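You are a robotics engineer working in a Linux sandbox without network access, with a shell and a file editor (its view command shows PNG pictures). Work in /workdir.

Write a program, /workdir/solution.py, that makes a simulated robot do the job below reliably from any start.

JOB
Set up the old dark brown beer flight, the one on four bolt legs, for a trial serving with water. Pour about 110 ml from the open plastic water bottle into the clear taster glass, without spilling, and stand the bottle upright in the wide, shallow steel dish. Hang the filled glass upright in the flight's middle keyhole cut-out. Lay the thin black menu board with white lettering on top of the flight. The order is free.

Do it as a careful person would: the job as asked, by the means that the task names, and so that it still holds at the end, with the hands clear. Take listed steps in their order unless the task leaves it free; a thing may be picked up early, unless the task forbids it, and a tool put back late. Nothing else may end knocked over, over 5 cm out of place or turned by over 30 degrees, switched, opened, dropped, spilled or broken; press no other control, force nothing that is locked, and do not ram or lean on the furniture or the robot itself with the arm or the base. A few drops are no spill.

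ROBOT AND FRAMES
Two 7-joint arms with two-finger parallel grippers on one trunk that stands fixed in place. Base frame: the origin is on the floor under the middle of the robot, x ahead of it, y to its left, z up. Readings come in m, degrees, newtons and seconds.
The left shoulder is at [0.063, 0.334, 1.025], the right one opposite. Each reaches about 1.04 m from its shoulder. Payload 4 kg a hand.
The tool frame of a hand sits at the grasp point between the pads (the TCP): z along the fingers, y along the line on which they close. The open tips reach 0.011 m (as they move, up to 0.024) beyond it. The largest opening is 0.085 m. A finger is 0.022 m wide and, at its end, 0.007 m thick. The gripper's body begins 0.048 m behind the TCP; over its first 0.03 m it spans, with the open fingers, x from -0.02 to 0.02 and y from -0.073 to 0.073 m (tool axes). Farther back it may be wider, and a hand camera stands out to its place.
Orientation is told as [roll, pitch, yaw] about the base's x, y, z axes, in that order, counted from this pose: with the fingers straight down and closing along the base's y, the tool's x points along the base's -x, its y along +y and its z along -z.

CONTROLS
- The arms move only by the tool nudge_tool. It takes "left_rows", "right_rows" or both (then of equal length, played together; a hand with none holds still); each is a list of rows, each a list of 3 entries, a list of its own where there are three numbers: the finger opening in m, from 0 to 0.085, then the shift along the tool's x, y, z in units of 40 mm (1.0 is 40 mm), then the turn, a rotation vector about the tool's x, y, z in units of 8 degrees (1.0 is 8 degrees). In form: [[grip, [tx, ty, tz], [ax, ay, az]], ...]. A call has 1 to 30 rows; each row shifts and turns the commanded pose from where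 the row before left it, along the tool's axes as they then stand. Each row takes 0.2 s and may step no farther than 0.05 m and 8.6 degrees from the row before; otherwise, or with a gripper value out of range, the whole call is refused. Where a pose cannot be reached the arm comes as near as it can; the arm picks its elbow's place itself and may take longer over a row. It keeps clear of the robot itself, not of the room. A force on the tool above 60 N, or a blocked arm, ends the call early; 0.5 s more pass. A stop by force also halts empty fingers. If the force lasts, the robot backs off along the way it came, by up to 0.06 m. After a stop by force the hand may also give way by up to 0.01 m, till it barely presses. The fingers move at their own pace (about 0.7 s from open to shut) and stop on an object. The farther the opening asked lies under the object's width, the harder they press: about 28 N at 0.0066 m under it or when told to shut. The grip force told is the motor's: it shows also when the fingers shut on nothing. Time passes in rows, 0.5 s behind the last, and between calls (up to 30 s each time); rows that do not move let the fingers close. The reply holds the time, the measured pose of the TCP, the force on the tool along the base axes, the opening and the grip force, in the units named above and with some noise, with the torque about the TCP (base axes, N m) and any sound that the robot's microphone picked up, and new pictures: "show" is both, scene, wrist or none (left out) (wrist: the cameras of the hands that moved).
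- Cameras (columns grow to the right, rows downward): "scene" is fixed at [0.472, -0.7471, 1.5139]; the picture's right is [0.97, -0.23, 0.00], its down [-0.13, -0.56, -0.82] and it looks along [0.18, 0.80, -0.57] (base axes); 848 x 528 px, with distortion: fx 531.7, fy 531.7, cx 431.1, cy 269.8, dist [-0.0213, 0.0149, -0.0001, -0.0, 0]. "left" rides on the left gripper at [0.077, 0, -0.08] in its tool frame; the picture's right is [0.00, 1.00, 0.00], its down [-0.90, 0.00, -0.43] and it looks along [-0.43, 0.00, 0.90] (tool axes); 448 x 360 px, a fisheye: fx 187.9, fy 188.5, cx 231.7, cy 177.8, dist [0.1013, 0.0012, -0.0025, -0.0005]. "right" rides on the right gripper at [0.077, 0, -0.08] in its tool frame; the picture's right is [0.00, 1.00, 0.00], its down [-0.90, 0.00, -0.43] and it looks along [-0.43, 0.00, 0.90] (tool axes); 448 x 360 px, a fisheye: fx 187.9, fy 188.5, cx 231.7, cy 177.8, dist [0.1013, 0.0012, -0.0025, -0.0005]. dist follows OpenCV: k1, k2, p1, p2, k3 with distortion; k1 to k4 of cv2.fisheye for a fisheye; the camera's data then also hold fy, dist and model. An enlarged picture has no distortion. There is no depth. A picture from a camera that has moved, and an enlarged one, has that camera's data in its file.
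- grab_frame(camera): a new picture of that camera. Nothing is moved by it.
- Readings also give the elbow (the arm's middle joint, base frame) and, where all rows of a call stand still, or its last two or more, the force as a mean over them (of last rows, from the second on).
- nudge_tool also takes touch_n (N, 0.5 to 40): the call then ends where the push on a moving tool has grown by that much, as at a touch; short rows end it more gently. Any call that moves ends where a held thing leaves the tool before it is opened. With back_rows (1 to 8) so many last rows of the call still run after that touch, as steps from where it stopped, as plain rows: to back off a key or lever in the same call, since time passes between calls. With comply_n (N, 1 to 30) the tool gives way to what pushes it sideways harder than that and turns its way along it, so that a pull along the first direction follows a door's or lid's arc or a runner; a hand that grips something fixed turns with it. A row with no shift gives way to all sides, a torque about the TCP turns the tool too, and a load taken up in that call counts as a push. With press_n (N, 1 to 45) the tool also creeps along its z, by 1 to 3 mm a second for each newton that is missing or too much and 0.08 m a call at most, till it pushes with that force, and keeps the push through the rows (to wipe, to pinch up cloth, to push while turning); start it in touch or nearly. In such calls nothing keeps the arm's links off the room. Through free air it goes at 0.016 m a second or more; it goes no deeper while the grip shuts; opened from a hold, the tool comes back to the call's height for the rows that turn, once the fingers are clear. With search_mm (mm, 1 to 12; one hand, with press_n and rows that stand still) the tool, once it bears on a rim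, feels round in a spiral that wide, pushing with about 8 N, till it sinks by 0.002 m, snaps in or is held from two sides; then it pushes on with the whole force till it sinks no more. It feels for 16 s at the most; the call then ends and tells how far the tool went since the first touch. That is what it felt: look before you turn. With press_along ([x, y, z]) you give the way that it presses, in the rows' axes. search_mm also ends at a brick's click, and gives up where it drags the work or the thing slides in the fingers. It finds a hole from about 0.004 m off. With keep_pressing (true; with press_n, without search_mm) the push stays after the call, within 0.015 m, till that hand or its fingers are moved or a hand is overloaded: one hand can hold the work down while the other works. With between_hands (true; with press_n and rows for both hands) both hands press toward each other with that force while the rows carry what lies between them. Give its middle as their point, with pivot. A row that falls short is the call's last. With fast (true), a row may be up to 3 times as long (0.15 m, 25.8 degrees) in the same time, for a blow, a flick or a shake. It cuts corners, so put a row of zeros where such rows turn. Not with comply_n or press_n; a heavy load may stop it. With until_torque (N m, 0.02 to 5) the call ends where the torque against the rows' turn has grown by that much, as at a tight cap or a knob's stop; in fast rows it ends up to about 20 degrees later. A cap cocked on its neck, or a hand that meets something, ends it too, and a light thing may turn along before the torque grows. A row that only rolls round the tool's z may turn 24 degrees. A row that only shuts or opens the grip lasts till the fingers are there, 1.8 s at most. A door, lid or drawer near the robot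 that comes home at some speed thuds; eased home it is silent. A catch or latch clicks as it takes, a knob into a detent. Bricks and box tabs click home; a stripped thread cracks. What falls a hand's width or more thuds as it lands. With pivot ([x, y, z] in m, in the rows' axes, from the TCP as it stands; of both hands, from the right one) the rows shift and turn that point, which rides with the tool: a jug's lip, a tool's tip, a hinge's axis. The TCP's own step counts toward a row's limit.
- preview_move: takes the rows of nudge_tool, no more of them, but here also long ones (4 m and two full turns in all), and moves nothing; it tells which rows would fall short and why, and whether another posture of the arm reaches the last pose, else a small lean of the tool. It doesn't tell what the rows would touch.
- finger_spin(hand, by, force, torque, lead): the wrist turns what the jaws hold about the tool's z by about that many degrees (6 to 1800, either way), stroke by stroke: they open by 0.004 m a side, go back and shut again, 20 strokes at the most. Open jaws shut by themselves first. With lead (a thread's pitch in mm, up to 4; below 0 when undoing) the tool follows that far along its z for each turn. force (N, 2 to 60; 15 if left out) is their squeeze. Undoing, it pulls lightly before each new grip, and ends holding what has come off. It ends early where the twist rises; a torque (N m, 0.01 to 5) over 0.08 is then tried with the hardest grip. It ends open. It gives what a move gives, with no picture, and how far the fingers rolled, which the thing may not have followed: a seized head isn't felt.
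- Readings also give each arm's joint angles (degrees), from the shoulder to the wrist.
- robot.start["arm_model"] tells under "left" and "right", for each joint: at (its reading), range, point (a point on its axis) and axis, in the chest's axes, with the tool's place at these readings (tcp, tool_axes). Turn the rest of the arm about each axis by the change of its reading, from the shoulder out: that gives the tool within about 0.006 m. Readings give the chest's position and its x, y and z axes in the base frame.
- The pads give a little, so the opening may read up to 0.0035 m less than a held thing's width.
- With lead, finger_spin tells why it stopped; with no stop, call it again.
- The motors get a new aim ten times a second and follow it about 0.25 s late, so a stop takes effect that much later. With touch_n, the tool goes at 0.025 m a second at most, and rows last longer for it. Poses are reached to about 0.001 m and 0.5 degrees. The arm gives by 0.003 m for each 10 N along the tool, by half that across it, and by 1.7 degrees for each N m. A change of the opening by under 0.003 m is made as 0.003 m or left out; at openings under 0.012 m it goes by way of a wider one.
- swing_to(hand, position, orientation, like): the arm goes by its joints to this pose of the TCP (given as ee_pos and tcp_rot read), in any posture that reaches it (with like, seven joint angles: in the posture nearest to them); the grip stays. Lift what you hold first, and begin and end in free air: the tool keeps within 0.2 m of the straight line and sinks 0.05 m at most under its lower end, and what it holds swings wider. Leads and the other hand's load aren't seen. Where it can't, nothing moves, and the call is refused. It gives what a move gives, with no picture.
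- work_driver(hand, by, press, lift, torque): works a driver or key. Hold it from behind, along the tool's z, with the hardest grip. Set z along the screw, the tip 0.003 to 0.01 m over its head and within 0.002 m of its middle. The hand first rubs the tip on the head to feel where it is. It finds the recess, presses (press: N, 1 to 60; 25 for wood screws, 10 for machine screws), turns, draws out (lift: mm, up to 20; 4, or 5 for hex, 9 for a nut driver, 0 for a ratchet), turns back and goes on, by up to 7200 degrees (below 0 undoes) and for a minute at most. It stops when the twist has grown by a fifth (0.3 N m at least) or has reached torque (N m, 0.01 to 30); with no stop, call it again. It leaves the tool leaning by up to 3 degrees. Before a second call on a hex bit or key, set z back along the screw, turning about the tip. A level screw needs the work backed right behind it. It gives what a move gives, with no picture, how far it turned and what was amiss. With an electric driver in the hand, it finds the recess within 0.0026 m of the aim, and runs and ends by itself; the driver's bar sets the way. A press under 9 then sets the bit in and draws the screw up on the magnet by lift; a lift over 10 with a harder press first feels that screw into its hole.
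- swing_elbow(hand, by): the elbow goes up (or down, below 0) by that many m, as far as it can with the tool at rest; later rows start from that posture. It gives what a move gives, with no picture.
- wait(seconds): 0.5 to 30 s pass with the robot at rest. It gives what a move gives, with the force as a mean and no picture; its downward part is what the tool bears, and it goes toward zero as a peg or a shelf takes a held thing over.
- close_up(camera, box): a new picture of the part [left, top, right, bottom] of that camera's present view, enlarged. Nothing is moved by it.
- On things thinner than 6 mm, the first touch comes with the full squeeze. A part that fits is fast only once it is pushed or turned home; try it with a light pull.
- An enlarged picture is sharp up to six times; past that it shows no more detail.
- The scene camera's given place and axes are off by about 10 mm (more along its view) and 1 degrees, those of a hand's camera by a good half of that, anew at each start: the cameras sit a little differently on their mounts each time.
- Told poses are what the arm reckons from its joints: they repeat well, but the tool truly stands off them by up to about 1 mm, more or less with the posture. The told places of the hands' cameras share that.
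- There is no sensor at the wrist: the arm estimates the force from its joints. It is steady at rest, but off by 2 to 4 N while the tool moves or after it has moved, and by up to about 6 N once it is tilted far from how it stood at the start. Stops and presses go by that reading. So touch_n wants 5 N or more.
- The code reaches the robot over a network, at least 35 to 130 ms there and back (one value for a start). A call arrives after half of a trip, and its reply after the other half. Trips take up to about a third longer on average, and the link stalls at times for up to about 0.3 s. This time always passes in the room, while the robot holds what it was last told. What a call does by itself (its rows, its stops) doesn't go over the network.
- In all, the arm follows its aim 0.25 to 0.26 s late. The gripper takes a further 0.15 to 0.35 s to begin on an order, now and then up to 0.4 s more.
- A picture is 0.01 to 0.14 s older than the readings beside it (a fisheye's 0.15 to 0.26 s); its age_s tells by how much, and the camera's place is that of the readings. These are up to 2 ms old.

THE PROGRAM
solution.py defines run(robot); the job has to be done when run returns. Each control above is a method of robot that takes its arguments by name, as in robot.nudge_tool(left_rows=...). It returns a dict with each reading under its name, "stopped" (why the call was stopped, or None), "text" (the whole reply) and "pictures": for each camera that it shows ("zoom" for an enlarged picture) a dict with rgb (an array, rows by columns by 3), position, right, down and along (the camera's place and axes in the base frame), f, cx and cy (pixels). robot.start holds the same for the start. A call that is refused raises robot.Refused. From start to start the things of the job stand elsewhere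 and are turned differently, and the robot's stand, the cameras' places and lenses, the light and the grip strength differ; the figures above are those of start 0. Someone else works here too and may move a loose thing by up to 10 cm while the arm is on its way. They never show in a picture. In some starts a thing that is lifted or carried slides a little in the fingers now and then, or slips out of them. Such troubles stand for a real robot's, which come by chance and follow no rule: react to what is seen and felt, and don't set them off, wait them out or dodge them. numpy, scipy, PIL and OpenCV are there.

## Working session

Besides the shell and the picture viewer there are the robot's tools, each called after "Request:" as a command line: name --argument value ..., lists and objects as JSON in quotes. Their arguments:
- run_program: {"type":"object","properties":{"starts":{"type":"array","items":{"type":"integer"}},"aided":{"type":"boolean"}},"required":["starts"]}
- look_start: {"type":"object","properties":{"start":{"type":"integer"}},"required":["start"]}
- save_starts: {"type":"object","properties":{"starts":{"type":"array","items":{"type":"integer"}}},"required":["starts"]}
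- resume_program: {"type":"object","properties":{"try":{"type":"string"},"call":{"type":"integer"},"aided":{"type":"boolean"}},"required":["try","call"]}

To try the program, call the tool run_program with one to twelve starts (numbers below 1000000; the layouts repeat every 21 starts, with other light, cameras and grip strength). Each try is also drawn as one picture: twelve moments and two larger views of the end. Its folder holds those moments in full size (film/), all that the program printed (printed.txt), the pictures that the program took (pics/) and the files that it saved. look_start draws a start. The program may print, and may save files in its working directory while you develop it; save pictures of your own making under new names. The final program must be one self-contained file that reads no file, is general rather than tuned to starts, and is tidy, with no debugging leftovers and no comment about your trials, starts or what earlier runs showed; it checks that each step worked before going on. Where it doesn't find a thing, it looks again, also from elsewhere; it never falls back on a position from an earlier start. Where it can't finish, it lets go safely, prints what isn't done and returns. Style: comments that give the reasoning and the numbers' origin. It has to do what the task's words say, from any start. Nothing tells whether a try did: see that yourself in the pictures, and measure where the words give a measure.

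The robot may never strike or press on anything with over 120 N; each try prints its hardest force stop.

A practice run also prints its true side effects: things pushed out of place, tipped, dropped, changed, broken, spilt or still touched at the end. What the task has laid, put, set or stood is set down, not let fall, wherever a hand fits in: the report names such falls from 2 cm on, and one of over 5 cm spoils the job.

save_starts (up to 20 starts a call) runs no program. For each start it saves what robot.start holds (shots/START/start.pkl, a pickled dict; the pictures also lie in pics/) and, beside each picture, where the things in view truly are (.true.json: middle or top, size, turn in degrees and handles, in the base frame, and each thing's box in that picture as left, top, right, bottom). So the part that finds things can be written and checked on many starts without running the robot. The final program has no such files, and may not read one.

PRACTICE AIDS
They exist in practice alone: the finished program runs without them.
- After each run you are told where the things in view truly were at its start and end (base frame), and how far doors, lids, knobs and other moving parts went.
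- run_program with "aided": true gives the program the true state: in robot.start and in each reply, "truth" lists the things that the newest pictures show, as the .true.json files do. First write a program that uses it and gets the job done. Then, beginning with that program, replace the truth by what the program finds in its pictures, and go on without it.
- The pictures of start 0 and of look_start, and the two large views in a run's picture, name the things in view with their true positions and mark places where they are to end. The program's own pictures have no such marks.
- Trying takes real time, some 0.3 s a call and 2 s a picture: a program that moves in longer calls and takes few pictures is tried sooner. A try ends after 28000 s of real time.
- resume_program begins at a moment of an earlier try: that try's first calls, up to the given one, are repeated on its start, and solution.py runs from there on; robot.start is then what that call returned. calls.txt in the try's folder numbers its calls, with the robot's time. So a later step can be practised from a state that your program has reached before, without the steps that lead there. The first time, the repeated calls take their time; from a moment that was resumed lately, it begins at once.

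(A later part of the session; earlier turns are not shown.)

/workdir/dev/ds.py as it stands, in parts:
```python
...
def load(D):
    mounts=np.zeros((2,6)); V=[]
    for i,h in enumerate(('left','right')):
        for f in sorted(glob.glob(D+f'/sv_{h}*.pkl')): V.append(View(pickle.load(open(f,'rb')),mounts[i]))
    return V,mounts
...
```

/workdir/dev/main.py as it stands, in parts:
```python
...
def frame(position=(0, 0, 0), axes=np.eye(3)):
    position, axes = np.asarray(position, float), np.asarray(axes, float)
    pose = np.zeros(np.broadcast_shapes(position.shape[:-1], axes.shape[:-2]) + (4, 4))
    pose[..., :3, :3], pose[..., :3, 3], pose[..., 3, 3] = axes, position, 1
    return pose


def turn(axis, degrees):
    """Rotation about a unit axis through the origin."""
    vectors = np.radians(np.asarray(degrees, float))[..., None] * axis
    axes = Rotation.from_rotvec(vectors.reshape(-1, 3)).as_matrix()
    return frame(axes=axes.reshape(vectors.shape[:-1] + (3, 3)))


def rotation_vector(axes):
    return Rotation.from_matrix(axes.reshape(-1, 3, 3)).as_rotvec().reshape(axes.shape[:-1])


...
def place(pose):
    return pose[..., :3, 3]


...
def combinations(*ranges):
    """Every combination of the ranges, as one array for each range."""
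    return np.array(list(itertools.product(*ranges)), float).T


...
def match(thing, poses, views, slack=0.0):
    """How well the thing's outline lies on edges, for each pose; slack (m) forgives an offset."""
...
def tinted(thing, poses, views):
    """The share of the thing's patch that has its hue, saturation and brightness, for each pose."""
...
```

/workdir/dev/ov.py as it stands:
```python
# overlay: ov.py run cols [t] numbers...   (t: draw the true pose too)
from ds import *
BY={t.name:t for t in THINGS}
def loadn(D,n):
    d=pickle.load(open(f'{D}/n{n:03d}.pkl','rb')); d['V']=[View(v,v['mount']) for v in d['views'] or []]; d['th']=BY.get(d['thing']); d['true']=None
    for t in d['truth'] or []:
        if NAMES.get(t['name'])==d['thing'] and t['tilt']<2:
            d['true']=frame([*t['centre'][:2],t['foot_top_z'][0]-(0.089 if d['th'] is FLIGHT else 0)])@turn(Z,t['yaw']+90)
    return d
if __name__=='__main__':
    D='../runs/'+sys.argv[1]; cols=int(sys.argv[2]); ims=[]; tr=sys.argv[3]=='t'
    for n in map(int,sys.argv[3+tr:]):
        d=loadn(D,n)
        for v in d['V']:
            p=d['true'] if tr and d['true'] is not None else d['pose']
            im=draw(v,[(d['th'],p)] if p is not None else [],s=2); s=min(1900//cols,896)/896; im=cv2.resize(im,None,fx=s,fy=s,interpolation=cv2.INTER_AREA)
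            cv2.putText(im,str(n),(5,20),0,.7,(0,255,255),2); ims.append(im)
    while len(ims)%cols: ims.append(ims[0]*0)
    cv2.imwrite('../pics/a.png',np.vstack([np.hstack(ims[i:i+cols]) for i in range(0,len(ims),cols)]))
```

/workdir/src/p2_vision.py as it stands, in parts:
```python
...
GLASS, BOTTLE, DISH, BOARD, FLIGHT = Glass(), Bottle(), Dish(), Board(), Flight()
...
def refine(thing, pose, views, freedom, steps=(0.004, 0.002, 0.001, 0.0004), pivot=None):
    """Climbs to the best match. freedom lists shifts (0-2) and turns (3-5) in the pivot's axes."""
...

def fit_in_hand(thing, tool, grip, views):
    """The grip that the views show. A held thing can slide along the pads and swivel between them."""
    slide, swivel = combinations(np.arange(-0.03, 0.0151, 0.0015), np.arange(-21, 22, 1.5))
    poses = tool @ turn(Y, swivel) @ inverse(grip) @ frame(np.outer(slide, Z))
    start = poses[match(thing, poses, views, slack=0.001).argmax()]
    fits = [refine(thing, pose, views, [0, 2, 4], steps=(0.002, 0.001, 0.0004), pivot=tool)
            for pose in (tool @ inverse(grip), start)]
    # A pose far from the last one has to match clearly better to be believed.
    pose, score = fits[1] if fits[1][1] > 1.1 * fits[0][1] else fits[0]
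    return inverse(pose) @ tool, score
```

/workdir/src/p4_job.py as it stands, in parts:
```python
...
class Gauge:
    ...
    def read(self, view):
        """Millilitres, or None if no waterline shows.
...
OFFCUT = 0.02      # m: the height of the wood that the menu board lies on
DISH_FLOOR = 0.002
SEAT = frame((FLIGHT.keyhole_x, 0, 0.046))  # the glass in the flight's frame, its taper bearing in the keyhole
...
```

View /workdir/pics/a.png

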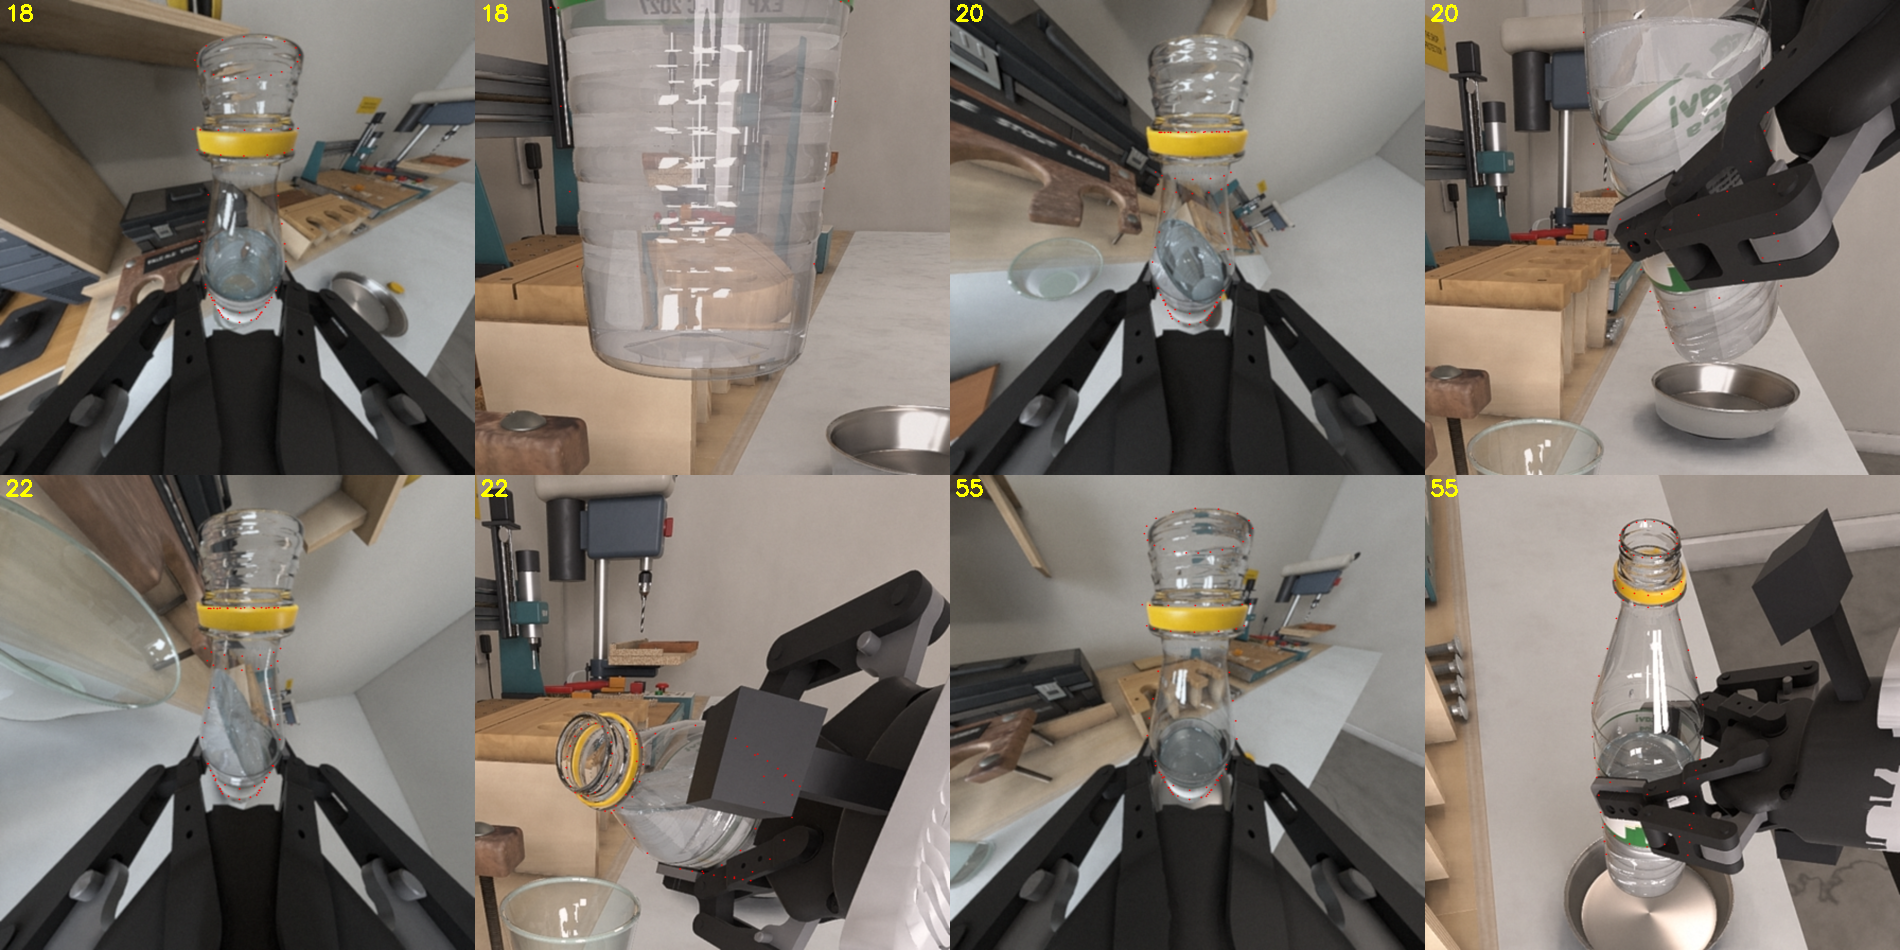

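```bash
cd /workdir/dev; cat > t15.py <<'E'
from ov import *
D='../runs/015_start0'
g0=loadn(D,16)['grip']
for n in (16,18,20,22,55,56):
    d=loadn(D,n); V=d['V']; P=np.array([d['tool']@inverse(g0),d['pose']])
    print(n,'match',[match(BOTTLE,P,[v]).round(2) for v in V],'tint',[tinted(BOTTLE,P,[v]).round(2) for v in V])
E
python3 t15.py; grep -h "steel parts" -A12 ../shots/0/pics/000_scene.true.json | head -40; python3 - <<'E'
import json
for t in json.load(open('/workdir/shots/0/pics/000_scene.true.json'))['things']: print(t)
E
```

```text
16 match [array([0.44, 0.68])] tint [array([0.97, 1.  ])]
18 match [array([0.38, 0.56]), array([0.08, 0.13])] tint [array([1., 1.]), array([0., 0.])]
20 match [array([0.45, 0.72]), array([0.08, 0.16])] tint [array([1., 0.]), array([0., 0.])]
22 match [array([0.41, 0.65]), array([0.48, 0.42])] tint [array([0.88, 0.  ]), array([0.76, 0.36])]
55 match [array([0.45, 0.56]), array([0.67, 0.75])] tint [array([0.93, 0.93]), array([0.7, 0.5])]
56 match [array([0.45, 0.67]), array([0.82, 0.73])] tint [array([0.93, 1.  ]), array([0.85, 0.71])]
{"time_s": 0.0, "things": [{"name": "water bottle", "centre": [0.812, -0.17, 0.966], "size": [0.064, 0.064, 0.213], "yaw": -21.0, "tilt": 0, "foot_top_z": [0.86, 1.073], "box": [542, 255, 592, 348]}, {"name": "taster glass", "centre": [0.644, 0.044, 0.913], "size": [0.067, 0.065, 0.105], "yaw": 162.0, "tilt": 0, "foot_top_z": [0.86, 0.965], "box": [415, 247, 452, 308]}, {"name": "steel parts dish", "centre": [0.53, -0.278, 0.881], "size": [0.15, 0.146, 0.042], "yaw": -9.0, "tilt": 0, "foot_top_z": [0.86, 0.902], "box": [353, 389, 461, 484]}, {"name": "old beer flight second keyhole", "top": [0.752, 0.1, 0.906], "size": [0.054, 0.054], "yaw": -90.0}, {"name": "menu board", "centre": [0.55, 0.18, 0.881],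 "size": [0.2, 0.05, 0.002], "yaw": -90.0, "tilt": 0, "foot_top_z": [0.88, 0.882], "box": [358, 235, 395, 291]}, {"name": "old beer flight", "centre": [0.783, 0.1, 0.959], "size": [0.302, 0.162, 0.02], "yaw": -90.0, "tilt": 0, "foot_top_z": [0.949, 0.969], "box": [439, 194, 565, 289]}, {"name": "cherry offcut", "centre": [0.55, 0.18, 0.87], "size": [0.2, 0.04, 0.02], "yaw": -90.0, "tilt": 0, "foot_top_z": [0.86, 0.88], "box": [371, 287, 394, 298]}, {"name": "work light button", "centre": [0.66, 0.418, 1.153], "handles": [[0.658, 0.418, 1.153]], "moves": "slides", "axis": [1.0, 0.08, 0.0], "now": -0.0, "shut_open": [0.0, 0.002]}]}
{'name': 'water bottle', 'centre': [0.812, -0.17, 0.966], 'size': [0.064, 0.064, 0.213], 'yaw': -21.0, 'tilt': 0, 'foot_top_z': [0.86, 1.073], 'box': [542, 255, 592, 348]}
{'name': 'taster glass', 'centre': [0.644, 0.044, 0.913], 'size': [0.067, 0.065, 0.105], 'yaw': 162.0, 'tilt': 0, 'foot_top_z': [0.86, 0.965], 'box': [415, 247, 452, 308]}
{'name': 'steel parts dish', 'centre': [0.53, -0.278, 0.881], 'size': [0.15, 0.146, 0.042], 'yaw': -9.0, 'tilt': 0, 'foot_top_z': [0.86, 0.902], 'box': [353, 389, 461, 484]}
{'name': 'old beer flight second keyhole', 'top': [0.752, 0.1, 0.906], 'size': [0.054, 0.054], 'yaw': -90.0}
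{'name': 'menu board', 'centre': [0.55, 0.18, 0.881], 'size': [0.2, 0.05, 0.002], 'yaw': -90.0, 'tilt': 0, 'foot_top_z': [0.88, 0.882], 'box': [358, 235, 395, 291]}
{'name': 'old beer flight', 'centre': [0.783, 0.1, 0.959], 'size': [0.302, 0.162, 0.02], 'yaw': -90.0, 'tilt': 0, 'foot_top_z': [0.949, 0.969], 'box': [439, 194, 565, 289]}
{'name': 'cherry offcut', 'centre': [0.55, 0.18, 0.87], 'size': [0.2, 0.04, 0.02], 'yaw': -90.0, 'tilt': 0, 'foot_top_z': [0.86, 0.88], 'box': [371, 287, 394, 298]}
{'name': 'work light button', 'centre': [0.66, 0.418, 1.153], 'handles': [[0.658, 0.418, 1.153]], 'moves': 'slides', 'axis': [1.0, 0.08, 0.0], 'now': -0.0, 'shut_open': [0.0, 0.002]}
```

```bash
cd /workdir; python3 - <<'E'
p='src/p2_vision.py'; s=open(p).read()
old=s[s.index('def fit_in_hand('):]
new='''def fit_in_hand(thing, tool, grip, views):
    """The grip that the views show. A held thing can slide along the pads and swivel between them."""
    slide, swivel = combinations(np.arange(-0.03, 0.0151, 0.0015), np.arange(-21, 22, 1.5))
    poses = tool @ turn(Y, swivel) @ inverse(grip) @ frame(np.outer(slide, Z))

    def rated(poses):
        """From so near, threads and glints look like an outline too; the colour tells them apart."""
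        colour = 1 if thing.patch is None else tinted(thing, poses, views[:1])
        return match(thing, poses, views, slack=0.0005) * (0.25 + 0.75 * colour)

    fits = np.array([refine(thing, pose, views, [0, 2, 4], steps=(0.002, 0.001, 0.0004), pivot=tool)[0]
                     for pose in (tool @ inverse(grip), poses[rated(poses).argmax()])])
    scores = rated(fits)
    best = int(scores[1] > 1.15 * scores[0])  # a pose far from the last one has to match clearly better
    return inverse(fits[best]) @ tool, scores[best]
'''
s=s.replace(old,new); open(p,'w').write(s)
p='src/p4_job.py'; s=open(p).read()
s=s.replace("DISH_FLOOR = 0.002","DISH_FLOOR = 0.015")
open(p,'w').write(s)
E
cd dev; cat > t15.py <<'E'
from ov import *
D='../runs/015_start0'
g0=loadn(D,16)['grip']
for n in (16,18,20,22,55,56):
    d=loadn(D,n); V=d['V']; g,sc=fit_in_hand(BOTTLE,d['tool'],g0,V); c=inverse(g)@g0
    print(n,(place(c)*1000).round(1),np.degrees(rotation_vector(c[:3,:3])).round(1),sc)
E
python3 t15.py
```

```text
16 [-0.6  0.   1.4] [-0.  -0.6  0. ] 0.5767372250556946
18 [-0.2 -0.   1.2] [-0.  -0.2  0. ] 0.4919711748758952
20 [-0.8  0.  -0.2] [-0.  -0.3  0. ] 0.4192192076712113
22 [-0.  -0.   0.4] [-0.  -0.3  0. ] 0.44099052087403834
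55 [-1.  -0.  -0.4] [-0.  -0.8  0. ] 0.5449699796445202
56 [-0.6  0.   0.4] [-0.  -0.3  0. ] 0.6266350150108337
```

Request:
run_program --starts '[1,2,3]' --aided true

```text
start 1: the program ran to its end; ended at 292 s after 200 calls; force stops 0; side effects: none; picture: runs/016_start1/film.png
truly, at the start (base frame, m): water bottle middle [0.832, -0.077, 0.966], turned -2.0 degrees; taster glass middle [0.492, 0.097, 0.913], turned -136.0 degrees; steel parts dish middle [0.552, -0.25, 0.881], turned -5.0 degrees; old beer flight second keyhole top [0.802, 0.15, 0.906], turned -90.0 degrees; menu board middle [0.6, 0.23, 0.881], turned -90.0 degrees; old beer flight middle [0.833, 0.15, 0.959], turned -90.0 degrees; cherry offcut middle [0.6, 0.23, 0.87], turned -90.0 degrees; lid middle [0.55, -0.38, 0.866], turned -90.0 degrees
truly, at the end (base frame, m): water bottle middle [0.551, -0.252, 0.98], turned -40.0 degrees; taster glass middle [0.492, 0.097, 0.913], turned -136.0 degrees; steel parts dish middle [0.552, -0.25, 0.881], turned -5.0 degrees; old beer flight second keyhole top [0.802, 0.15, 0.906], turned -90.0 degrees; menu board middle [0.87, 0.148, 0.97], turned -90.0 degrees; old beer flight middle [0.833, 0.15, 0.959], turned -90.0 degrees; work light button middle [0.71, 0.468, 1.153], slid to -0.0 (shut 0.0, open 0.002); lid middle [0.55, -0.38, 0.866], turned -90.0 degrees; cherry offcut middle [0.6, 0.23, 0.87], turned -90.0 degrees
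truly, parts that move: work light button slides from 0 (shut) to 2 (open) mm: -0 at the start, -0 to -0 on the way, -0 at the end; second toolbox latch turns from 0 (shut) to 80 (open) degrees: -0 at the start, -0 to -0 on the way, -0 at the end; first toolbox latch turns from 0 (shut) to 80 (open) degrees: -0 at the start, -0 to -0 on the way, -0 at the end; top tool drawer slides from 0 (shut) to 360 (open) mm: 0 at the start, 0 to 0 on the way, 0 at the end; middle tool drawer slides from 0 (shut) to 360 (open) mm: 0 at the start, 0 to 0 on the way, 0 at the end; toolbox lid turns from 0 (shut) to 100 (open) degrees: -0 at the start, -0 to -0 on the way, -0 at the end; toolbox handle turns from 0 (shut) to 90 (open) degrees: -0 at the start, -0 to -0 on the way, -0 at the end; top supply drawer slides from 0 (shut) to 360 (open) mm: 0 at the start, 0 to 0 on the way, 0 at the end
hang_glass: swing_to was refused: it found no way there; nothing moved
hang_glass: swing_to was refused: it found no way there; nothing moved
hang_glass: swing_to was refused: it found no way there; nothing moved
hang_glass: swing_to was refused: it found no way there; nothing moved
hang_glass: swing_to was refused: it found no way there; nothing moved

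start 2: the program ran to its end; ended at 328 s after 222 calls; force stops 0; side effects: none; picture: runs/016_start2/film.png
truly, at the start (base frame, m): water bottle middle [0.813, -0.141, 0.966], turned 91.0 degrees; taster glass middle [0.485, 0.066, 0.913], turned -23.0 degrees; steel parts dish middle [0.518, -0.195, 0.881], turned -113.0 degrees; old beer flight second keyhole top [0.802, 0.1, 0.906], turned -90.0 degrees; menu board middle [0.6, 0.18, 0.881], turned -90.0 degrees; old beer flight middle [0.833, 0.1, 0.959], turned -90.0 degrees; cherry offcut middle [0.6, 0.18, 0.87], turned -90.0 degrees
truly, at the end (base frame, m): water bottle middle [0.519, -0.194, 0.98], turned 69.0 degrees; taster glass middle [0.803, 0.097, 0.962], turned -2.0 degrees; steel parts dish middle [0.518, -0.195, 0.881], turned -113.0 degrees; old beer flight second keyhole top [0.803, 0.098, 0.906], turned -90.0 degrees; menu board middle [0.87, 0.097, 0.97], turned -89.0 degrees; old beer flight middle [0.834, 0.098, 0.959], turned -90.0 degrees; grimy carriage bolt middle [0.777, 0.233, 0.917], turned -90.0 degrees; work light button middle [0.71, 0.418, 1.153], slid to -0.0 (shut 0.0, open 0.002); grimy carriage bolt middle [0.893, 0.231, 0.917], turned -90.0 degrees; small-headed carriage bolt middle [0.777, -0.035, 0.917], turned -90.0 degrees; first toolbox latch middle [1.006, 0.161, 0.958], turned to -0.0 degrees (shut 0.0, open 80.0); grimy carriage bolt middle [0.893, -0.026, 0.917], turned -90.0 degrees; cherry offcut middle [0.6, 0.18, 0.87], turned -90.0 degrees; lid middle [0.55, -0.43, 0.866], turned -90.0 degrees; toolbox handle middle [1.102, 0.045, 1.021], turned to -0.0 degrees (shut 0.0, open 90.0); second toolbox latch middle [1.006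, -0.072, 0.958], turned to -0.0 degrees (shut 0.0, open 80.0)
truly, parts that move: work light button slides from 0 (shut) to 2 (open) mm: -0 at the start, -0 to -0 on the way, -0 at the end; first toolbox latch turns from 0 (shut) to 80 (open) degrees: -0 at the start, -0 to -0 on the way, -0 at the end; second toolbox latch turns from 0 (shut) to 80 (open) degrees: -0 at the start, -0 to -0 on the way, -0 at the end; top tool drawer slides from 0 (shut) to 360 (open) mm: 0 at the start, 0 to 0 on the way, 0 at the end; middle tool drawer slides from 0 (shut) to 360 (open) mm: 0 at the start, 0 to 0 on the way, 0 at the end; toolbox lid turns from 0 (shut) to 100 (open) degrees: -0 at the start, -0 to -0 on the way, -0 at the end; toolbox handle turns from 0 (shut) to 90 (open) degrees: -0 at the start, -0 to -0 on the way, -0 at the end
stand_bottle: the bottle is 0.012 m from where it was

start 3: the program ran to its end; ended at 325 s after 216 calls; force stops 0; side effects: none; picture: runs/016_start3/film.png
truly, at the start (base frame, m): water bottle middle [0.693, -0.116, 0.966], turned 135.0 degrees; taster glass middle [0.562, -0.024, 0.913], turned 34.0 degrees; steel parts dish middle [0.466, -0.237, 0.881], turned 27.0 degrees; old beer flight second keyhole top [0.752, 0.1, 0.906], turned -90.0 degrees; menu board middle [0.55, 0.18, 0.881], turned -90.0 degrees; old beer flight middle [0.783, 0.1, 0.959], turned -90.0 degrees; cherry offcut middle [0.55, 0.18, 0.87], turned -90.0 degrees; work light button middle [0.66, 0.418, 1.153], slid to -0.0 (shut 0.0, open 0.002)
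truly, at the end (base frame, m): water bottle middle [0.466, -0.235, 0.98], turned 51.0 degrees; taster glass middle [0.753, 0.099, 0.963], turned 45.0 degrees; steel parts dish middle [0.466, -0.237, 0.881], turned 27.0 degrees; old beer flight second keyhole top [0.752, 0.099, 0.906], turned -90.0 degrees; menu board middle [0.82, 0.099, 0.97], turned -89.0 degrees; old beer flight middle [0.784, 0.1, 0.959], turned -90.0 degrees; grimy carriage bolt middle [0.728, 0.234, 0.917], turned -90.0 degrees; grimy carriage bolt middle [0.843, 0.233, 0.917], turned -90.0 degrees; small-headed carriage bolt middle [0.726, -0.034, 0.917], turned -90.0 degrees; cherry offcut middle [0.55, 0.18, 0.87], turned -90.0 degrees; first toolbox latch middle [0.956, 0.162, 0.958], turned to -0.0 degrees (shut 0.0, open 80.0); grimy carriage bolt middle [0.843, -0.025, 0.917], turned -90.0 degrees; lid middle [0.5, -0.43, 0.866], turned -90.0 degrees; toolbox handle middle [1.052, 0.045, 1.021], turned to -0.0 degrees (shut 0.0, open 90.0); second toolbox latch middle [0.956, -0.072, 0.958], turned to -0.0 degrees (shut 0.0, open 80.0); thin walnut strip middle [0.943, -0.005, 0.863], turned -91.0 degrees
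truly, parts that move: work light button slides from 0 (shut) to 2 (open) mm: -0 at the start, -0 to -0 on the way, -0 at the end; first toolbox latch turns from 0 (shut) to 80 (open) degrees: -0 at the start, -0 to -0 on the way, -0 at the end; second toolbox latch turns from 0 (shut) to 80 (open) degrees: -0 at the start, -0 to -0 on the way, -0 at the end; top tool drawer slides from 0 (shut) to 360 (open) mm: 0 at the start, 0 to 0 on the way, 0 at the end; middle tool drawer slides from 0 (shut) to 360 (open) mm: 0 at the start, 0 to 0 on the way, 0 at the end; toolbox lid turns from 0 (shut) to 100 (open) degrees: -0 at the start, -0 to -0 on the way, -0 at the end; toolbox handle turns from 0 (shut) to 90 (open) degrees: -0 at the start, -0 to -0 on the way, -0 at the end; top supply drawer slides from 0 (shut) to 360 (open) mm: 0 at the start, 0 to 0 on the way, 0 at the end
```

```bash
cd /workdir; for s in 1 2 3; do echo == $s; grep -v -E "gauge|\] t |watch the|park the" runs/016_start$s/log.txt | sed -n '7,$p' | cut -c1-200; grep -E "\] t " runs/016_start$s/log.txt | awk '{printf "%s/%s ", $7,$11}'; echo; done
```

```text
== 1
c27 78.9 take the menu board: 8 of 12, cost 2.8
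c27 78.9 grip az -90 pitch 65 joints [ -9.  35.  -0.  40. -26. 107.  91.]
c31 88.0 [6] detect menu board at 0.880: 2.40 / 2.00 pos [0.6002 0.2293 0.8797] err [ 0.2 -0.7 -0.3] tilt 0
c34 90.5 [7] detect menu board at 0.880: 2.22 / 1.88 pos [0.6002 0.2307 0.8797] err [ 0.2  0.7 -0.3] tilt 0
c36 94.1 width 0.0500 force 42.8
c39 97.0 [8] in hand menu board score 1.16 shift [-0.8 -0.   0.8] turn -0.1 width 0.0500 pos [0.6002 0.2295 0.9095] err [ 0.2 -0.5  0.5] tilt 0
c39 97.0 put the menu board down: 8 of 162, cost 15.4
c39 97.0 put spot 7 level 0.14 swerve 0.00 az -45 lean 28
c40 104.1 route cost 0.0; watch az 40 pitch 30 at [ 0.64 -0.02  1.17] cost 1.3
c44 110.1 [9] detect flight at 0.860: 0.73 / 0.34 pos [0.8325 0.1477 0.8597] err [-0.5 -2.3 -0.3] tilt 0
c47 111.5 [10] in hand menu board score 0.55 shift [4.4 0.  3.5] turn -0.6 width 0.0500 pos [0.8688 0.1442 1.01  ] err [ 0.4 -5.8  0.9] tilt 28
c51 114.1 [11] in hand menu board score 0.45 shift [-0.   0.   4.4] turn -0.6 width 0.0500 pos [0.8686 0.1456 0.9988] err [ 2.1 -1.4 -1.3] tilt 28
c53 117.6 down: None short 0.0012 joints [  3.4  57.   -3.8  33.5 -22.1  61.8  96.8]
c57 121.9 [12] detect menu board at 0.969: 1.44 / 1.18 pos [0.8706 0.1495 0.9687] err [ 0.6  1.5 -0.3] tilt 0
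c60 133.9 take the bottle: 39 of 80, cost 1.4
c60 133.9 grip az 11 pitch 20 joints [ 26.  15.   0. 105. -57. -17.  51.]
c64 142.7 [13] detect bottle at 0.860: 0.79 / 0.18 pos [ 0.8356 -0.0776  0.8597] err [ 3.6 -0.6  0.2] tilt 0
c67 145.2 [14] detect bottle at 0.860: 0.77 / 0.00 pos [ 0.8336 -0.079   0.8597] err [ 1.6 -2.   0.2] tilt 0
c70 147.5 [15] detect bottle at 0.860: 0.70 / 0.25 pos [ 0.8324 -0.0788  0.8597] err [ 0.4 -1.8  0.2] tilt 0
c72 151.4 width 0.0581 force 42.9
c75 154.2 [16] in hand bottle score 0.46 shift [ 1.6 -0.  -0.2] turn -0.3 width 0.0581 pos [ 0.8322 -0.0785  0.8907] err [ 0.  -0.6  1.2] tilt 0
c75 154.2 pour: 66 of 144, cost 5.2
c75 154.2 route cost 5.2; watch az -90 pitch 20 at [0.49 0.25 0.96] cost 0.8
c79 165.7 [17] detect glass at 0.860: 0.79 / 0.00 pos [0.4924 0.096  0.8597] err [ 0.4 -1.  -0.8] tilt 0
c79 165.7 pour heading -30 hand 85
c84 176.4 [18] in hand bottle score 0.34 shift [-0.9 -0.   5.4] turn 2.3 width 0.0581 pos [0.4807 0.1125 1.0088] err [1.5 1.3 0.3] tilt 2
c85 176.4 [19] detect glass at 0.860: 0.75 / 0.00 pos [0.4924 0.096  0.8597] err [ 0.4 -1.  -0.8] tilt 0
c90 184.1 [20] in hand bottle score 0.30 shift [ 2.  0. -2.] turn 0.6 width 0.0581 pos [0.3495 0.1785 0.994 ] err [ 3.1 -0.1  1.3] tilt 45
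c91 184.1 [21] detect glass at 0.860: 0.72 / 0.00 pos [0.4924 0.096  0.8597] err [ 0.4 -1.  -0.8] tilt 0
c96 189.7 [22] in hand bottle score 0.26 shift [-1.4 -0.   0. ] turn -1.0 width 0.0581 pos [0.3057 0.1998 0.9474] err [ 1.4 -0.6 -0.5] tilt 70
c97 189.7 [23] detect glass at 0.860: 0.73 / 0.00 pos [0.4924 0.096  0.8597] err [ 0.4 -1.  -0.8] tilt 0
c174 245.8 put the bottle down: 101 of 171, cost 2.6
c174 245.8 put spot 2 level 0.07 swerve 0.00 az -25 lean 0
c175 253.2 route cost 0.0; watch az -80 pitch 45 at [0.51 0.   1.17] cost 1.3
c179 259.9 [59] detect dish at 0.860: 1.00 / 0.53 pos [ 0.5528 -0.253   0.8597] err [ 0.8 -3.  -0.3] tilt 0
c182 261.1 [60] in hand bottle score 0.45 shift [-1.6  0.  -0.2] turn 3.0 width 0.0581 pos [ 0.5579 -0.2549  0.9392] err [ 1.4 -1.5  1.6] tilt 3
c186 265.6 [61] in hand bottle score 0.42 shift [ 0.4  0.  -0.4] turn 0.0 width 0.0581 pos [ 0.5519 -0.2531  0.8912] err [ 0.4 -1.1  1.7] tilt 0
c188 269.8 STOPPED nudge_tool: stopped in row 9 (right hand): the force on the tool changed by as much as was asked; the commanded pose now lies on the row's line, as far along as the tool got
c188 269.8 down: stopped in row 9 (right hand): the force on the tool changed by as much as was asked; the commanded pose now lies on the row's line, as far along as the tool got short 0.0013 joints [
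c192 274.9 [62] detect bottle at 0.860: 0.53 / 0.35 pos [ 0.5579 -0.256   0.8597] err [  6.9  -4.  -13.8] tilt 0
c195 290.2 take the glass: 43 of 60, cost 1.2
c195 290.2 grip az 10 pitch 35 joints [-67. -70. -40. 106. -55.  72.   5.]
c196 290.2 hang_glass: swing_to was refused: it found no way there; nothing moved
c196 290.2 take the glass: 43 of 60, cost 1.2
c196 290.2 grip az 10 pitch 35 joints [-67. -70. -40. 106. -55.  72.   5.]
c197 290.2 hang_glass: swing_to was refused: it found no way there; nothing moved
c197 290.2 take the glass: 43 of 60, cost 1.2
c197 290.2 grip az 10 pitch 35 joints [-67. -70. -40. 106. -55.  72.   5.]
c198 290.2 hang_glass: swing_to was refused: it found no way there; nothing moved
c198 290.2 take the glass: 43 of 60, cost 1.2
c198 290.2 grip az 10 pitch 35 joints [-67. -70. -40. 106. -55.  72.   5.]
c199 290.2 hang_glass: swing_to was refused: it found no way there; nothing moved
c199 290.2 take the glass: 43 of 60, cost 1.2
c199 290.2 grip az 10 pitch 35 joints [-67. -70. -40. 106. -55.  72.   5.]
c200 290.2 hang_glass: swing_to was refused: it found no way there; nothing moved
c200 290.2 end cpu 47
70.00/0.0 70.00/0.0 71.00/0.0 72.00/0.0 73.00/0.0 74.00/0.0 75.00/0.0 76.00/0.0 77.00/0.0 78.00/0.0 79.00/0.0 80.00/0.0 81.00/0.0 82.00/0.0 83.00/0.0 84.00/0.0 85.00/6.6 85.50/16.8 86.00/27.3 86.50/36.6 86.50/45.9 86.50/52.9 87.00/55.7 87.50/66.1 88.00/76.2 88.00/83.5 88.00/89.3 88.00/92.7 88.00/94.4 88.00/99.7 88.00/102.3 88.00/102.3 88.50/104.1 89.00/114.2 89.00/113.3 
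== 2
c27 77.7 take the menu board: 7 of 12, cost 1.2
c27 77.7 grip az -90 pitch 65 joints [ -7.  35.  -0.  41. -26. 106.  90.]
c31 86.9 [6] detect menu board at 0.879: 2.62 / 2.07 pos [0.5992 0.1811 0.8791] err [-0.8  1.1 -0.9] tilt 0
c34 89.3 [7] detect menu board at 0.879: 2.58 / 1.83 pos [0.5991 0.1814 0.8791] err [-0.9  1.4 -0.9] tilt 0
c36 92.7 width 0.0499 force 36.4
c39 95.5 [8] in hand menu board score 1.02 shift [-2.9 -0.   4.5] turn 2.9 width 0.0499 pos [0.5992 0.1811 0.9045] err [ 0.2  2.2 -5.5] tilt 0
c39 95.5 put the menu board down: 8 of 162, cost 15.4
c39 95.5 put spot 7 level 0.14 swerve 0.00 az -45 lean 28
c40 102.6 route cost 0.0; watch az 60 pitch 30 at [ 0.7  -0.12  1.17] cost 1.3
c44 109.8 [9] detect flight at 0.859: 0.71 / 0.23 pos [0.831  0.0997 0.8591] err [-2.  -0.3 -0.9] tilt 0
c47 111.0 [10] in hand menu board score 0.50 shift [-2.9 -0.   8.8] turn 3.5 width 0.0499 pos [0.8693 0.0988 1.0043] err [ 3.8 -0.1 -7.8] tilt 28
c51 113.4 [11] in hand menu board score 0.45 shift [ 2.   0.  -0.6] turn -0.8 width 0.0499 pos [0.8641 0.0981 1.0028] err [ 0.7  1.1 -0.3] tilt 28
c53 116.5 down: None short 0.0010 joints [  5.5  57.1  -1.1  33.4 -24.4  61.6  96.9]
c57 121.1 [12] detect menu board at 0.968: 1.50 / 1.15 pos [0.8679 0.0997 0.9681] err [-1.1  1.7 -0.9] tilt 0
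c60 133.8 take the bottle: 44 of 80, cost 1.6
c60 133.8 grip az -3 pitch 20 joints [ 34.  15.  -0. 105. -82. -35.  66.]
c64 143.3 [13] detect bottle at 0.859: 0.65 / 0.00 pos [ 0.8136 -0.14    0.8591] err [ 0.6  1.  -0.4] tilt 0
c67 145.7 [14] detect bottle at 0.859: 0.65 / 0.00 pos [ 0.8132 -0.1408  0.8591] err [ 0.2  0.2 -0.4] tilt 0
c70 147.8 [15] detect bottle at 0.859: 0.51 / 0.45 pos [ 0.8132 -0.1412  0.8591] err [ 0.2 -0.2 -0.4] tilt 0
c72 151.7 width 0.0600 force 37.0
c75 154.5 [16] in hand bottle score 0.46 shift [ 2. -0. -1.] turn -0.8 width 0.0600 pos [ 0.8108 -0.1413  0.8909] err [-0.5  1.6  1.4] tilt 1
c75 154.5 pour: 67 of 144, cost 0.8
c75 154.5 route cost 0.8; watch az -90 pitch 20 at [0.49 0.22 0.96] cost 0.7
c79 166.0 [17] detect glass at 0.859: 0.80 / 0.00 pos [0.4836 0.0674 0.8591] err [-1.4  1.4 -1.4] tilt 0
c79 166.0 pour heading 75 hand -70
c84 176.1 [18] in hand bottle score 0.42 shift [ 1.  -0.  -1.5] turn 0.2 width 0.0600 pos [0.4775 0.0493 1.012 ] err [-1.7  1.1  1.5] tilt 1
c85 176.1 [19] detect glass at 0.859: 0.84 / 0.37 pos [0.484  0.0678 0.8591] err [-1.   1.8 -1.4] tilt 0
c90 183.4 [20] in hand bottle score 0.53 shift [0.4 0.  1.4] turn -1.1 width 0.0600 pos [ 0.4397 -0.0924  0.9912] err [0.4 2.  0.2] tilt 45
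c91 183.4 [21] detect glass at 0.859: 0.85 / 0.00 pos [0.484  0.0674 0.8591] err [-1.   1.4 -1.4] tilt 0
c96 188.8 [22] in hand bottle score 0.54 shift [ 0. -0.  0.] turn 0.9 width 0.0600 pos [ 0.4307 -0.1374  0.9457] err [ 0.5  2.5 -0. ] tilt 70
c97 188.8 [23] detect glass at 0.859: 0.77 / 0.35 pos [0.484  0.0674 0.8591] err [-1.   1.4 -1.4] tilt 0
c170 239.3 put the bottle down: 77 of 171, cost 1.2
c170 239.3 put spot 2 level 0.07 swerve 0.00 az -25 lean 0
c171 245.1 route cost 0.0; watch az -100 pitch 45 at [0.56 0.06 1.17] cost 1.4
c175 252.3 [57] detect dish at 0.859: 0.93 / 0.55 pos [ 0.5174 -0.193   0.8591] err [-0.6  2.  -0.9] tilt 0
c178 253.5 [58] in hand bottle score 0.32 shift [-3.   0.   0.4] turn -0.6 width 0.0600 pos [ 0.5176 -0.1945  0.9362] err [-0.7  0.5 -1.3] tilt 1
c182 257.6 [59] in hand bottle score 0.30 shift [-0.4 -0.   0.4] turn -0.2 width 0.0600 pos [ 0.5175 -0.1931  0.8895] err [-0.4  1.7 -2. ] tilt 0
c184 261.8 STOPPED nudge_tool: stopped in row 9 (right hand): the force on the tool changed by as much as was asked; the commanded pose now lies on the row's line, as far along as the tool got
c184 261.8 down: stopped in row 9 (right hand): the force on the tool changed by as much as was asked; the commanded pose now lies on the row's line, as far along as the tool got short -0.0019 joints 
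c188 266.7 [60] detect bottle at 0.859: 0.32 / 0.29 pos [ 0.53   -0.1965  0.8591] err [ 11.   -2.5 -14.4] tilt 0
c188 266.7 stand_bottle: the bottle is 0.012 m from where it was
c190 277.8 take the glass: 44 of 60, cost 1.3
c190 277.8 grip az -70 pitch 35 joints [-13.   2.   0. 107. -58.  74. 101.]
c194 283.9 [61] detect glass at 0.859: 0.92 / 0.25 pos [0.4836 0.0668 0.8591] err [-1.4  0.8 -1.4] tilt 0
c197 286.3 [62] detect glass at 0.859: 0.95 / 0.13 pos [0.4842 0.0662 0.8591] err [-0.8  0.2 -1.4] tilt 0
c199 290.1 width 0.0641 force 36.7
c202 292.9 [63] in hand glass score 0.80 shift [-30.6   0.    9.8] turn -11.9 width 0.0641 pos [0.4754 0.0916 0.8601] err [ -6.1  16.6 -31.5] tilt 1
c202 292.9 put the glass down: 84 of 117, cost 2.8
c202 292.9 put spot 3 level 0.07 swerve 0.00 az -50 lean 0
c203 300.3 route cost 0.0; watch az 40 pitch 30 at [ 0.63 -0.07  1.17] cost 1.3
c207 306.8 [64] detect flight at 0.859: 0.65 / 0.36 pos [0.8315 0.1    0.8591] err [-1.5  0.  -0.9] tilt 0
c210 308.0 [65] in hand glass score 0.42 shift [1. 0. 0.] turn -3.8 width 0.0641 pos [0.7968 0.1034 0.9995] err [-0.8  1.8 -0.2] tilt 0
c214 313.2 [66] in hand glass score 0.46 shift [-2.4  0.  -0. ] turn -4.4 width 0.0641 pos [0.7953 0.1058 0.9197] err [-3.9  4.8 -2. ] tilt 4
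c216 316.6 down: None short 0.0014 joints [ -2.9  47.   -8.6  78.4 -83.   36.9 113.2]
c220 321.5 [67] detect glass at 0.905: 0.45 / 0.00 pos [0.8033 0.0964 0.9051] err [ 0.3 -0.6 -4.4] tilt 7
c222 328.2 end cpu 46
70.00/0.0 70.00/0.0 71.00/0.0 72.00/0.0 73.00/0.0 74.00/0.0 75.00/0.0 76.00/0.0 77.00/0.0 78.00/0.0 79.00/0.0 80.00/0.0 81.00/0.0 82.00/0.0 83.00/0.0 84.00/12.4 84.50/19.0 85.00/28.5 85.00/37.3 85.00/43.9 85.00/49.3 85.50/54.3 86.00/63.0 86.50/68.4 87.00/77.8 87.00/84.3 87.00/91.9 87.00/97.1 87.00/100.6 87.00/103.2 87.00/104.1 87.50/109.6 87.50/110.5 
== 3
c27 77.3 take the menu board: 9 of 12, cost 0.6
c27 77.3 grip az -90 pitch 65 joints [ -7.  26.  -0.  55. -25. 101.  93.]
c31 86.8 [6] detect menu board at 0.882: 2.48 / 1.83 pos [0.5495 0.1812 0.8816] err [-0.5  1.2  1.6] tilt 0
c34 89.1 [7] detect menu board at 0.882: 2.61 / 1.88 pos [0.5495 0.1808 0.8816] err [-0.5  0.8  1.6] tilt 0
c36 92.5 width 0.0499 force 40.0
c39 95.3 [8] in hand menu board score 1.16 shift [0.  0.  3.4] turn 0.6 width 0.0499 pos [0.5492 0.1794 0.9081] err [ 0.2 -0.6 -1.9] tilt 0
c39 95.3 put the menu board down: 15 of 162, cost 12.3
c39 95.3 put spot 5 level 0.14 swerve 0.00 az -54 lean 20
c40 102.4 route cost 0.0; watch az 20 pitch 45 at [0.61 0.04 1.17] cost 0.7
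c44 107.2 [9] detect flight at 0.862: 0.71 / 0.26 pos [0.782  0.1002 0.8616] err [-1.   0.2  1.6] tilt 0
c47 108.4 [10] in hand menu board score 0.63 shift [0.6 0.  1.4] turn -0.3 width 0.0499 pos [0.8162 0.0992 1.0086] err [-0.2  0.2 -0.5] tilt 20
c51 110.8 [11] in hand menu board score 0.70 shift [ 0.4 -0.   2.6] turn 0.8 width 0.0499 pos [0.8164 0.0984 0.9995] err [ 0.1 -0.6 -0.6] tilt 20
c53 113.9 down: None short -0.0003 joints [  5.1  55.   -2.8  35.  -21.9  69.2  92.3]
c57 118.0 [12] detect menu board at 0.971: 1.32 / 1.08 pos [0.8181 0.1004 0.9706] err [-0.9  1.4  1.6] tilt 0
c60 128.2 take the bottle: 56 of 80, cost 2.1
c60 128.2 grip az 39 pitch 20 joints [-13.   4.  -0. 118.  88. -47. -64.]
c64 138.7 [13] detect bottle at 0.862: 0.98 / 0.42 pos [ 0.6944 -0.1172  0.8616] err [ 1.4 -1.2  2.1] tilt 0
c67 141.1 [14] detect bottle at 0.862: 0.91 / 0.00 pos [ 0.6944 -0.1172  0.8616] err [ 1.4 -1.2  2.1] tilt 0
c70 143.2 [15] detect bottle at 0.862: 0.78 / 0.00 pos [ 0.694  -0.1176  0.8616] err [ 1.  -1.6  2.1] tilt 0
c72 146.9 width 0.0601 force 39.5
c75 149.7 [16] in hand bottle score 0.30 shift [ 0.  -0.  -0.4] turn -0.2 width 0.0597 pos [ 0.6932 -0.1181  0.8918] err [-0.6 -0.6  2.3] tilt 1
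c75 149.7 pour: 54 of 144, cost 0.9
c75 149.7 route cost 0.9; watch az -90 pitch 20 at [0.56 0.13 0.96] cost 0.7
c79 160.3 [17] detect glass at 0.862: 0.70 / 0.00 pos [ 0.561  -0.0196  0.8616] err [-1.   4.4  1.1] tilt 0
c79 160.3 pour heading 45 hand -70
c83 168.9 [18] in hand bottle score 0.29 shift [0.6 0.  0.6] turn 0.6 width 0.0597 pos [ 0.5489 -0.0338  1.0134] err [-0.9  0.6  0.9] tilt 0
c84 168.9 [19] detect glass at 0.862: 0.75 / 0.00 pos [ 0.561  -0.02    0.8616] err [-1.   4.   1.1] tilt 0
c89 176.3 [20] in hand bottle score 0.33 shift [-0.6  0.   1.4] turn 1.3 width 0.0601 pos [ 0.4455 -0.1406  0.9923] err [-0.6  1.   0.3] tilt 45
c90 176.3 [21] detect glass at 0.862: 0.75 / 0.00 pos [ 0.561  -0.0196  0.8616] err [-1.   4.4  1.1] tilt 0
c95 181.6 [22] in hand bottle score 0.41 shift [0.4 0.  0.8] turn -1.1 width 0.0601 pos [ 0.41   -0.169   0.9496] err [ 0.3  0.6 -0.6] tilt 70
c96 181.6 [23] detect glass at 0.862: 0.73 / 0.00 pos [ 0.561  -0.02    0.8616] err [-1.   4.   1.1] tilt 0
c163 227.8 put the bottle down: 54 of 171, cost 1.1
c163 227.8 put spot 0 level 0.07 swerve 0.00 az -45 lean 0
c164 232.8 route cost 0.0; watch az -100 pitch 45 at [0.51 0.02 1.17] cost 1.4
c168 240.1 [54] detect dish at 0.862: 0.78 / 0.55 pos [ 0.466  -0.2346  0.8616] err [0.  2.4 1.6] tilt 0
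c171 241.2 [55] in hand bottle score 0.42 shift [ 0.8 -0.  -0.8] turn -0.0 width 0.0597 pos [ 0.4659 -0.2365  0.943 ] err [-0.4  0.2  0.5] tilt 0
c175 245.3 [56] in hand bottle score 0.38 shift [0.4 0.  0.8] turn 0.5 width 0.0597 pos [ 0.468  -0.2366  0.8927] err [ 0.1 -0.3  1.2] tilt 0
c177 249.4 STOPPED nudge_tool: stopped in row 9 (right hand): the force on the tool changed by as much as was asked; the commanded pose now lies on the row's line, as far along as the tool got
c177 249.4 down: stopped in row 9 (right hand): the force on the tool changed by as much as was asked; the commanded pose now lies on the row's line, as far along as the tool got short -0.0017 joints 
c181 254.1 [57] detect bottle at 0.862: 0.48 / 0.42 pos [ 0.4683 -0.2373  0.8616] err [  2.3  -2.3 -11.9] tilt 0
c184 271.8 take the glass: 44 of 60, cost 1.1
c184 271.8 grip az -50 pitch 35 joints [ 16.  -2.  -0. 110. -54.  35.  69.]
c188 279.1 [58] detect glass at 0.862: 0.94 / 0.00 pos [ 0.56   -0.0224  0.8616] err [-2.   1.6  1.1] tilt 0
c191 281.6 [59] detect glass at 0.862: 0.93 / 0.00 pos [ 0.5606 -0.023   0.8616] err [-1.4  1.   1.1] tilt 0
c193 285.4 width 0.0647 force 40.1
c196 288.2 [60] in hand glass score 0.67 shift [-1.  -0.   7.2] turn -9.0 width 0.0647 pos [ 0.5552 -0.0171  0.8876] err [-1.4  1.5 -3.5] tilt 0
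c196 288.2 put the glass down: 76 of 117, cost 3.0
c196 288.2 put spot 4 level 0.14 swerve 0.00 az -40 lean 0
c197 295.0 route cost 0.0; watch az 40 pitch 30 at [ 0.58 -0.07  1.17] cost 1.5
c201 302.3 [61] detect flight at 0.862: 0.76 / 0.33 pos [0.7831 0.1003 0.8616] err [0.1 0.3 1.6] tilt 0
c204 303.5 [62] in hand glass score 0.43 shift [-0.  0.  0.] turn 1.3 width 0.0647 pos [0.7526 0.099  1.0003] err [-0.3  0.9  0.8] tilt 0
c208 308.7 [63] in hand glass score 0.42 shift [ 2.7 -0.   2.1] turn -8.8 width 0.0647 pos [0.7445 0.1064 0.925 ] err [-2.2  1.3  2.9] tilt 1
c210 312.8 STOPPED nudge_tool: stopped in row 6 (left hand): the force on the tool changed by as much as was asked; the commanded pose now lies on the row's line, as far along as the tool got
c210 312.8 down: stopped in row 6 (left hand): the force on the tool changed by as much as was asked; the commanded pose now lies on the row's line, as far along as the tool got short 0.0050 joints [ 
c214 318.1 [64] detect glass at 0.908: 0.51 / 0.00 pos [0.7534 0.0982 0.9076] err [ 0.4 -0.8 -2.9] tilt 7
c216 324.8 end cpu 45
70.00/0.0 70.00/0.0 71.00/0.0 72.00/0.0 73.00/0.0 74.00/0.0 75.00/0.0 76.00/0.0 77.00/0.0 78.00/0.0 79.00/0.0 80.00/0.0 81.00/4.6 81.50/10.3 82.00/18.5 82.50/26.1 83.00/33.4 83.50/41.2 84.00/51.4 84.00/61.6 84.00/69.1 84.00/74.6 84.00/78.6 84.00/81.8 84.50/83.5 85.00/88.5 85.50/95.3 85.50/102.3 85.50/105.9 85.50/109.6 
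```

View /workdir/runs/016_start2/film.png

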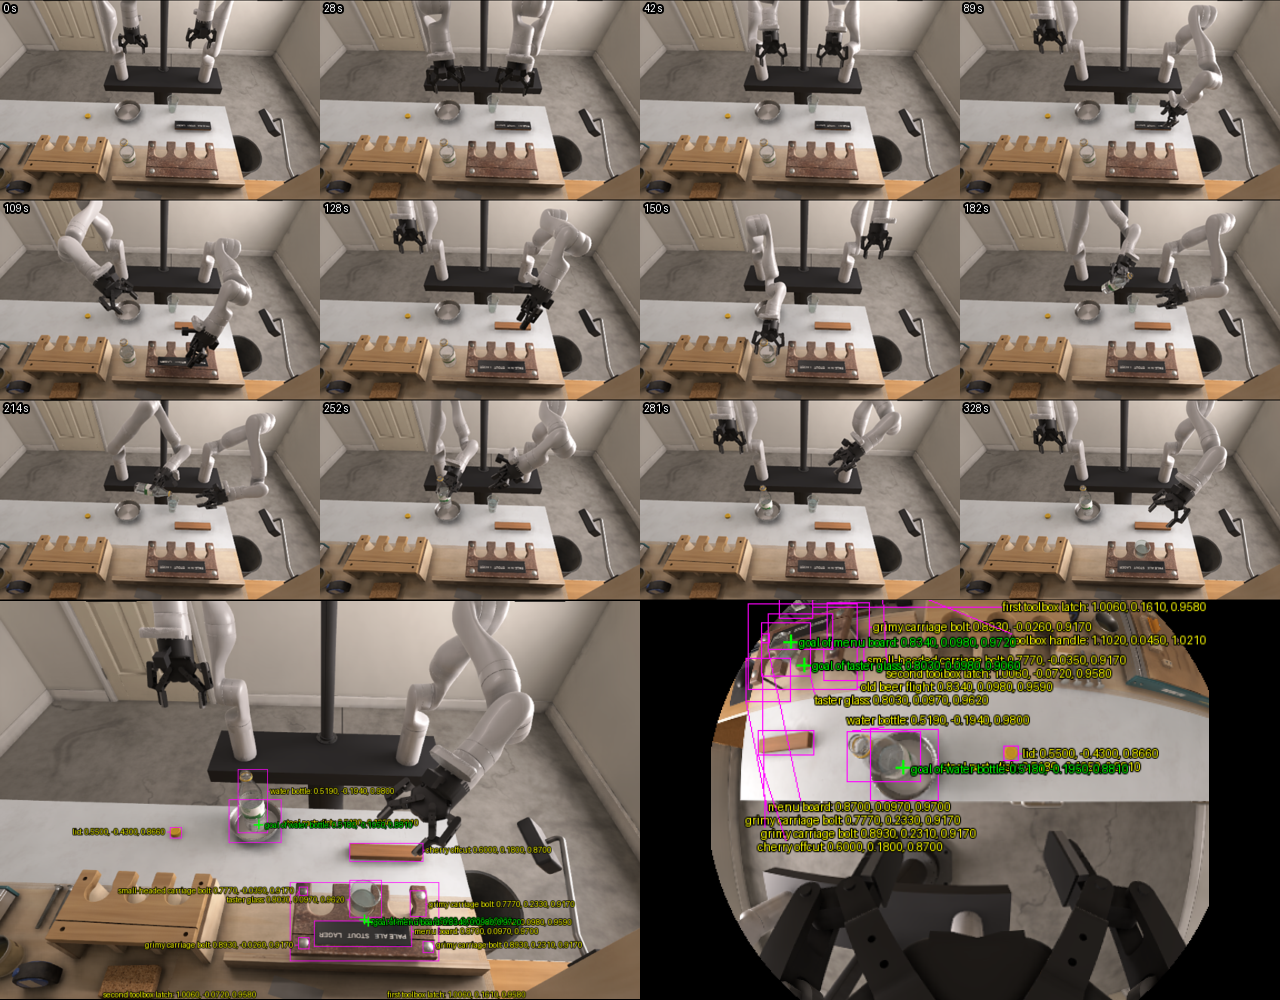

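```bash
cd /workdir/dev; python3 ov.py 016_start2 3 63 65 66 67; cp ../pics/a.png ../pics/b.png; python3 ov.py 016_start3 3 60 62 63 64
```

```text
(no output)
```

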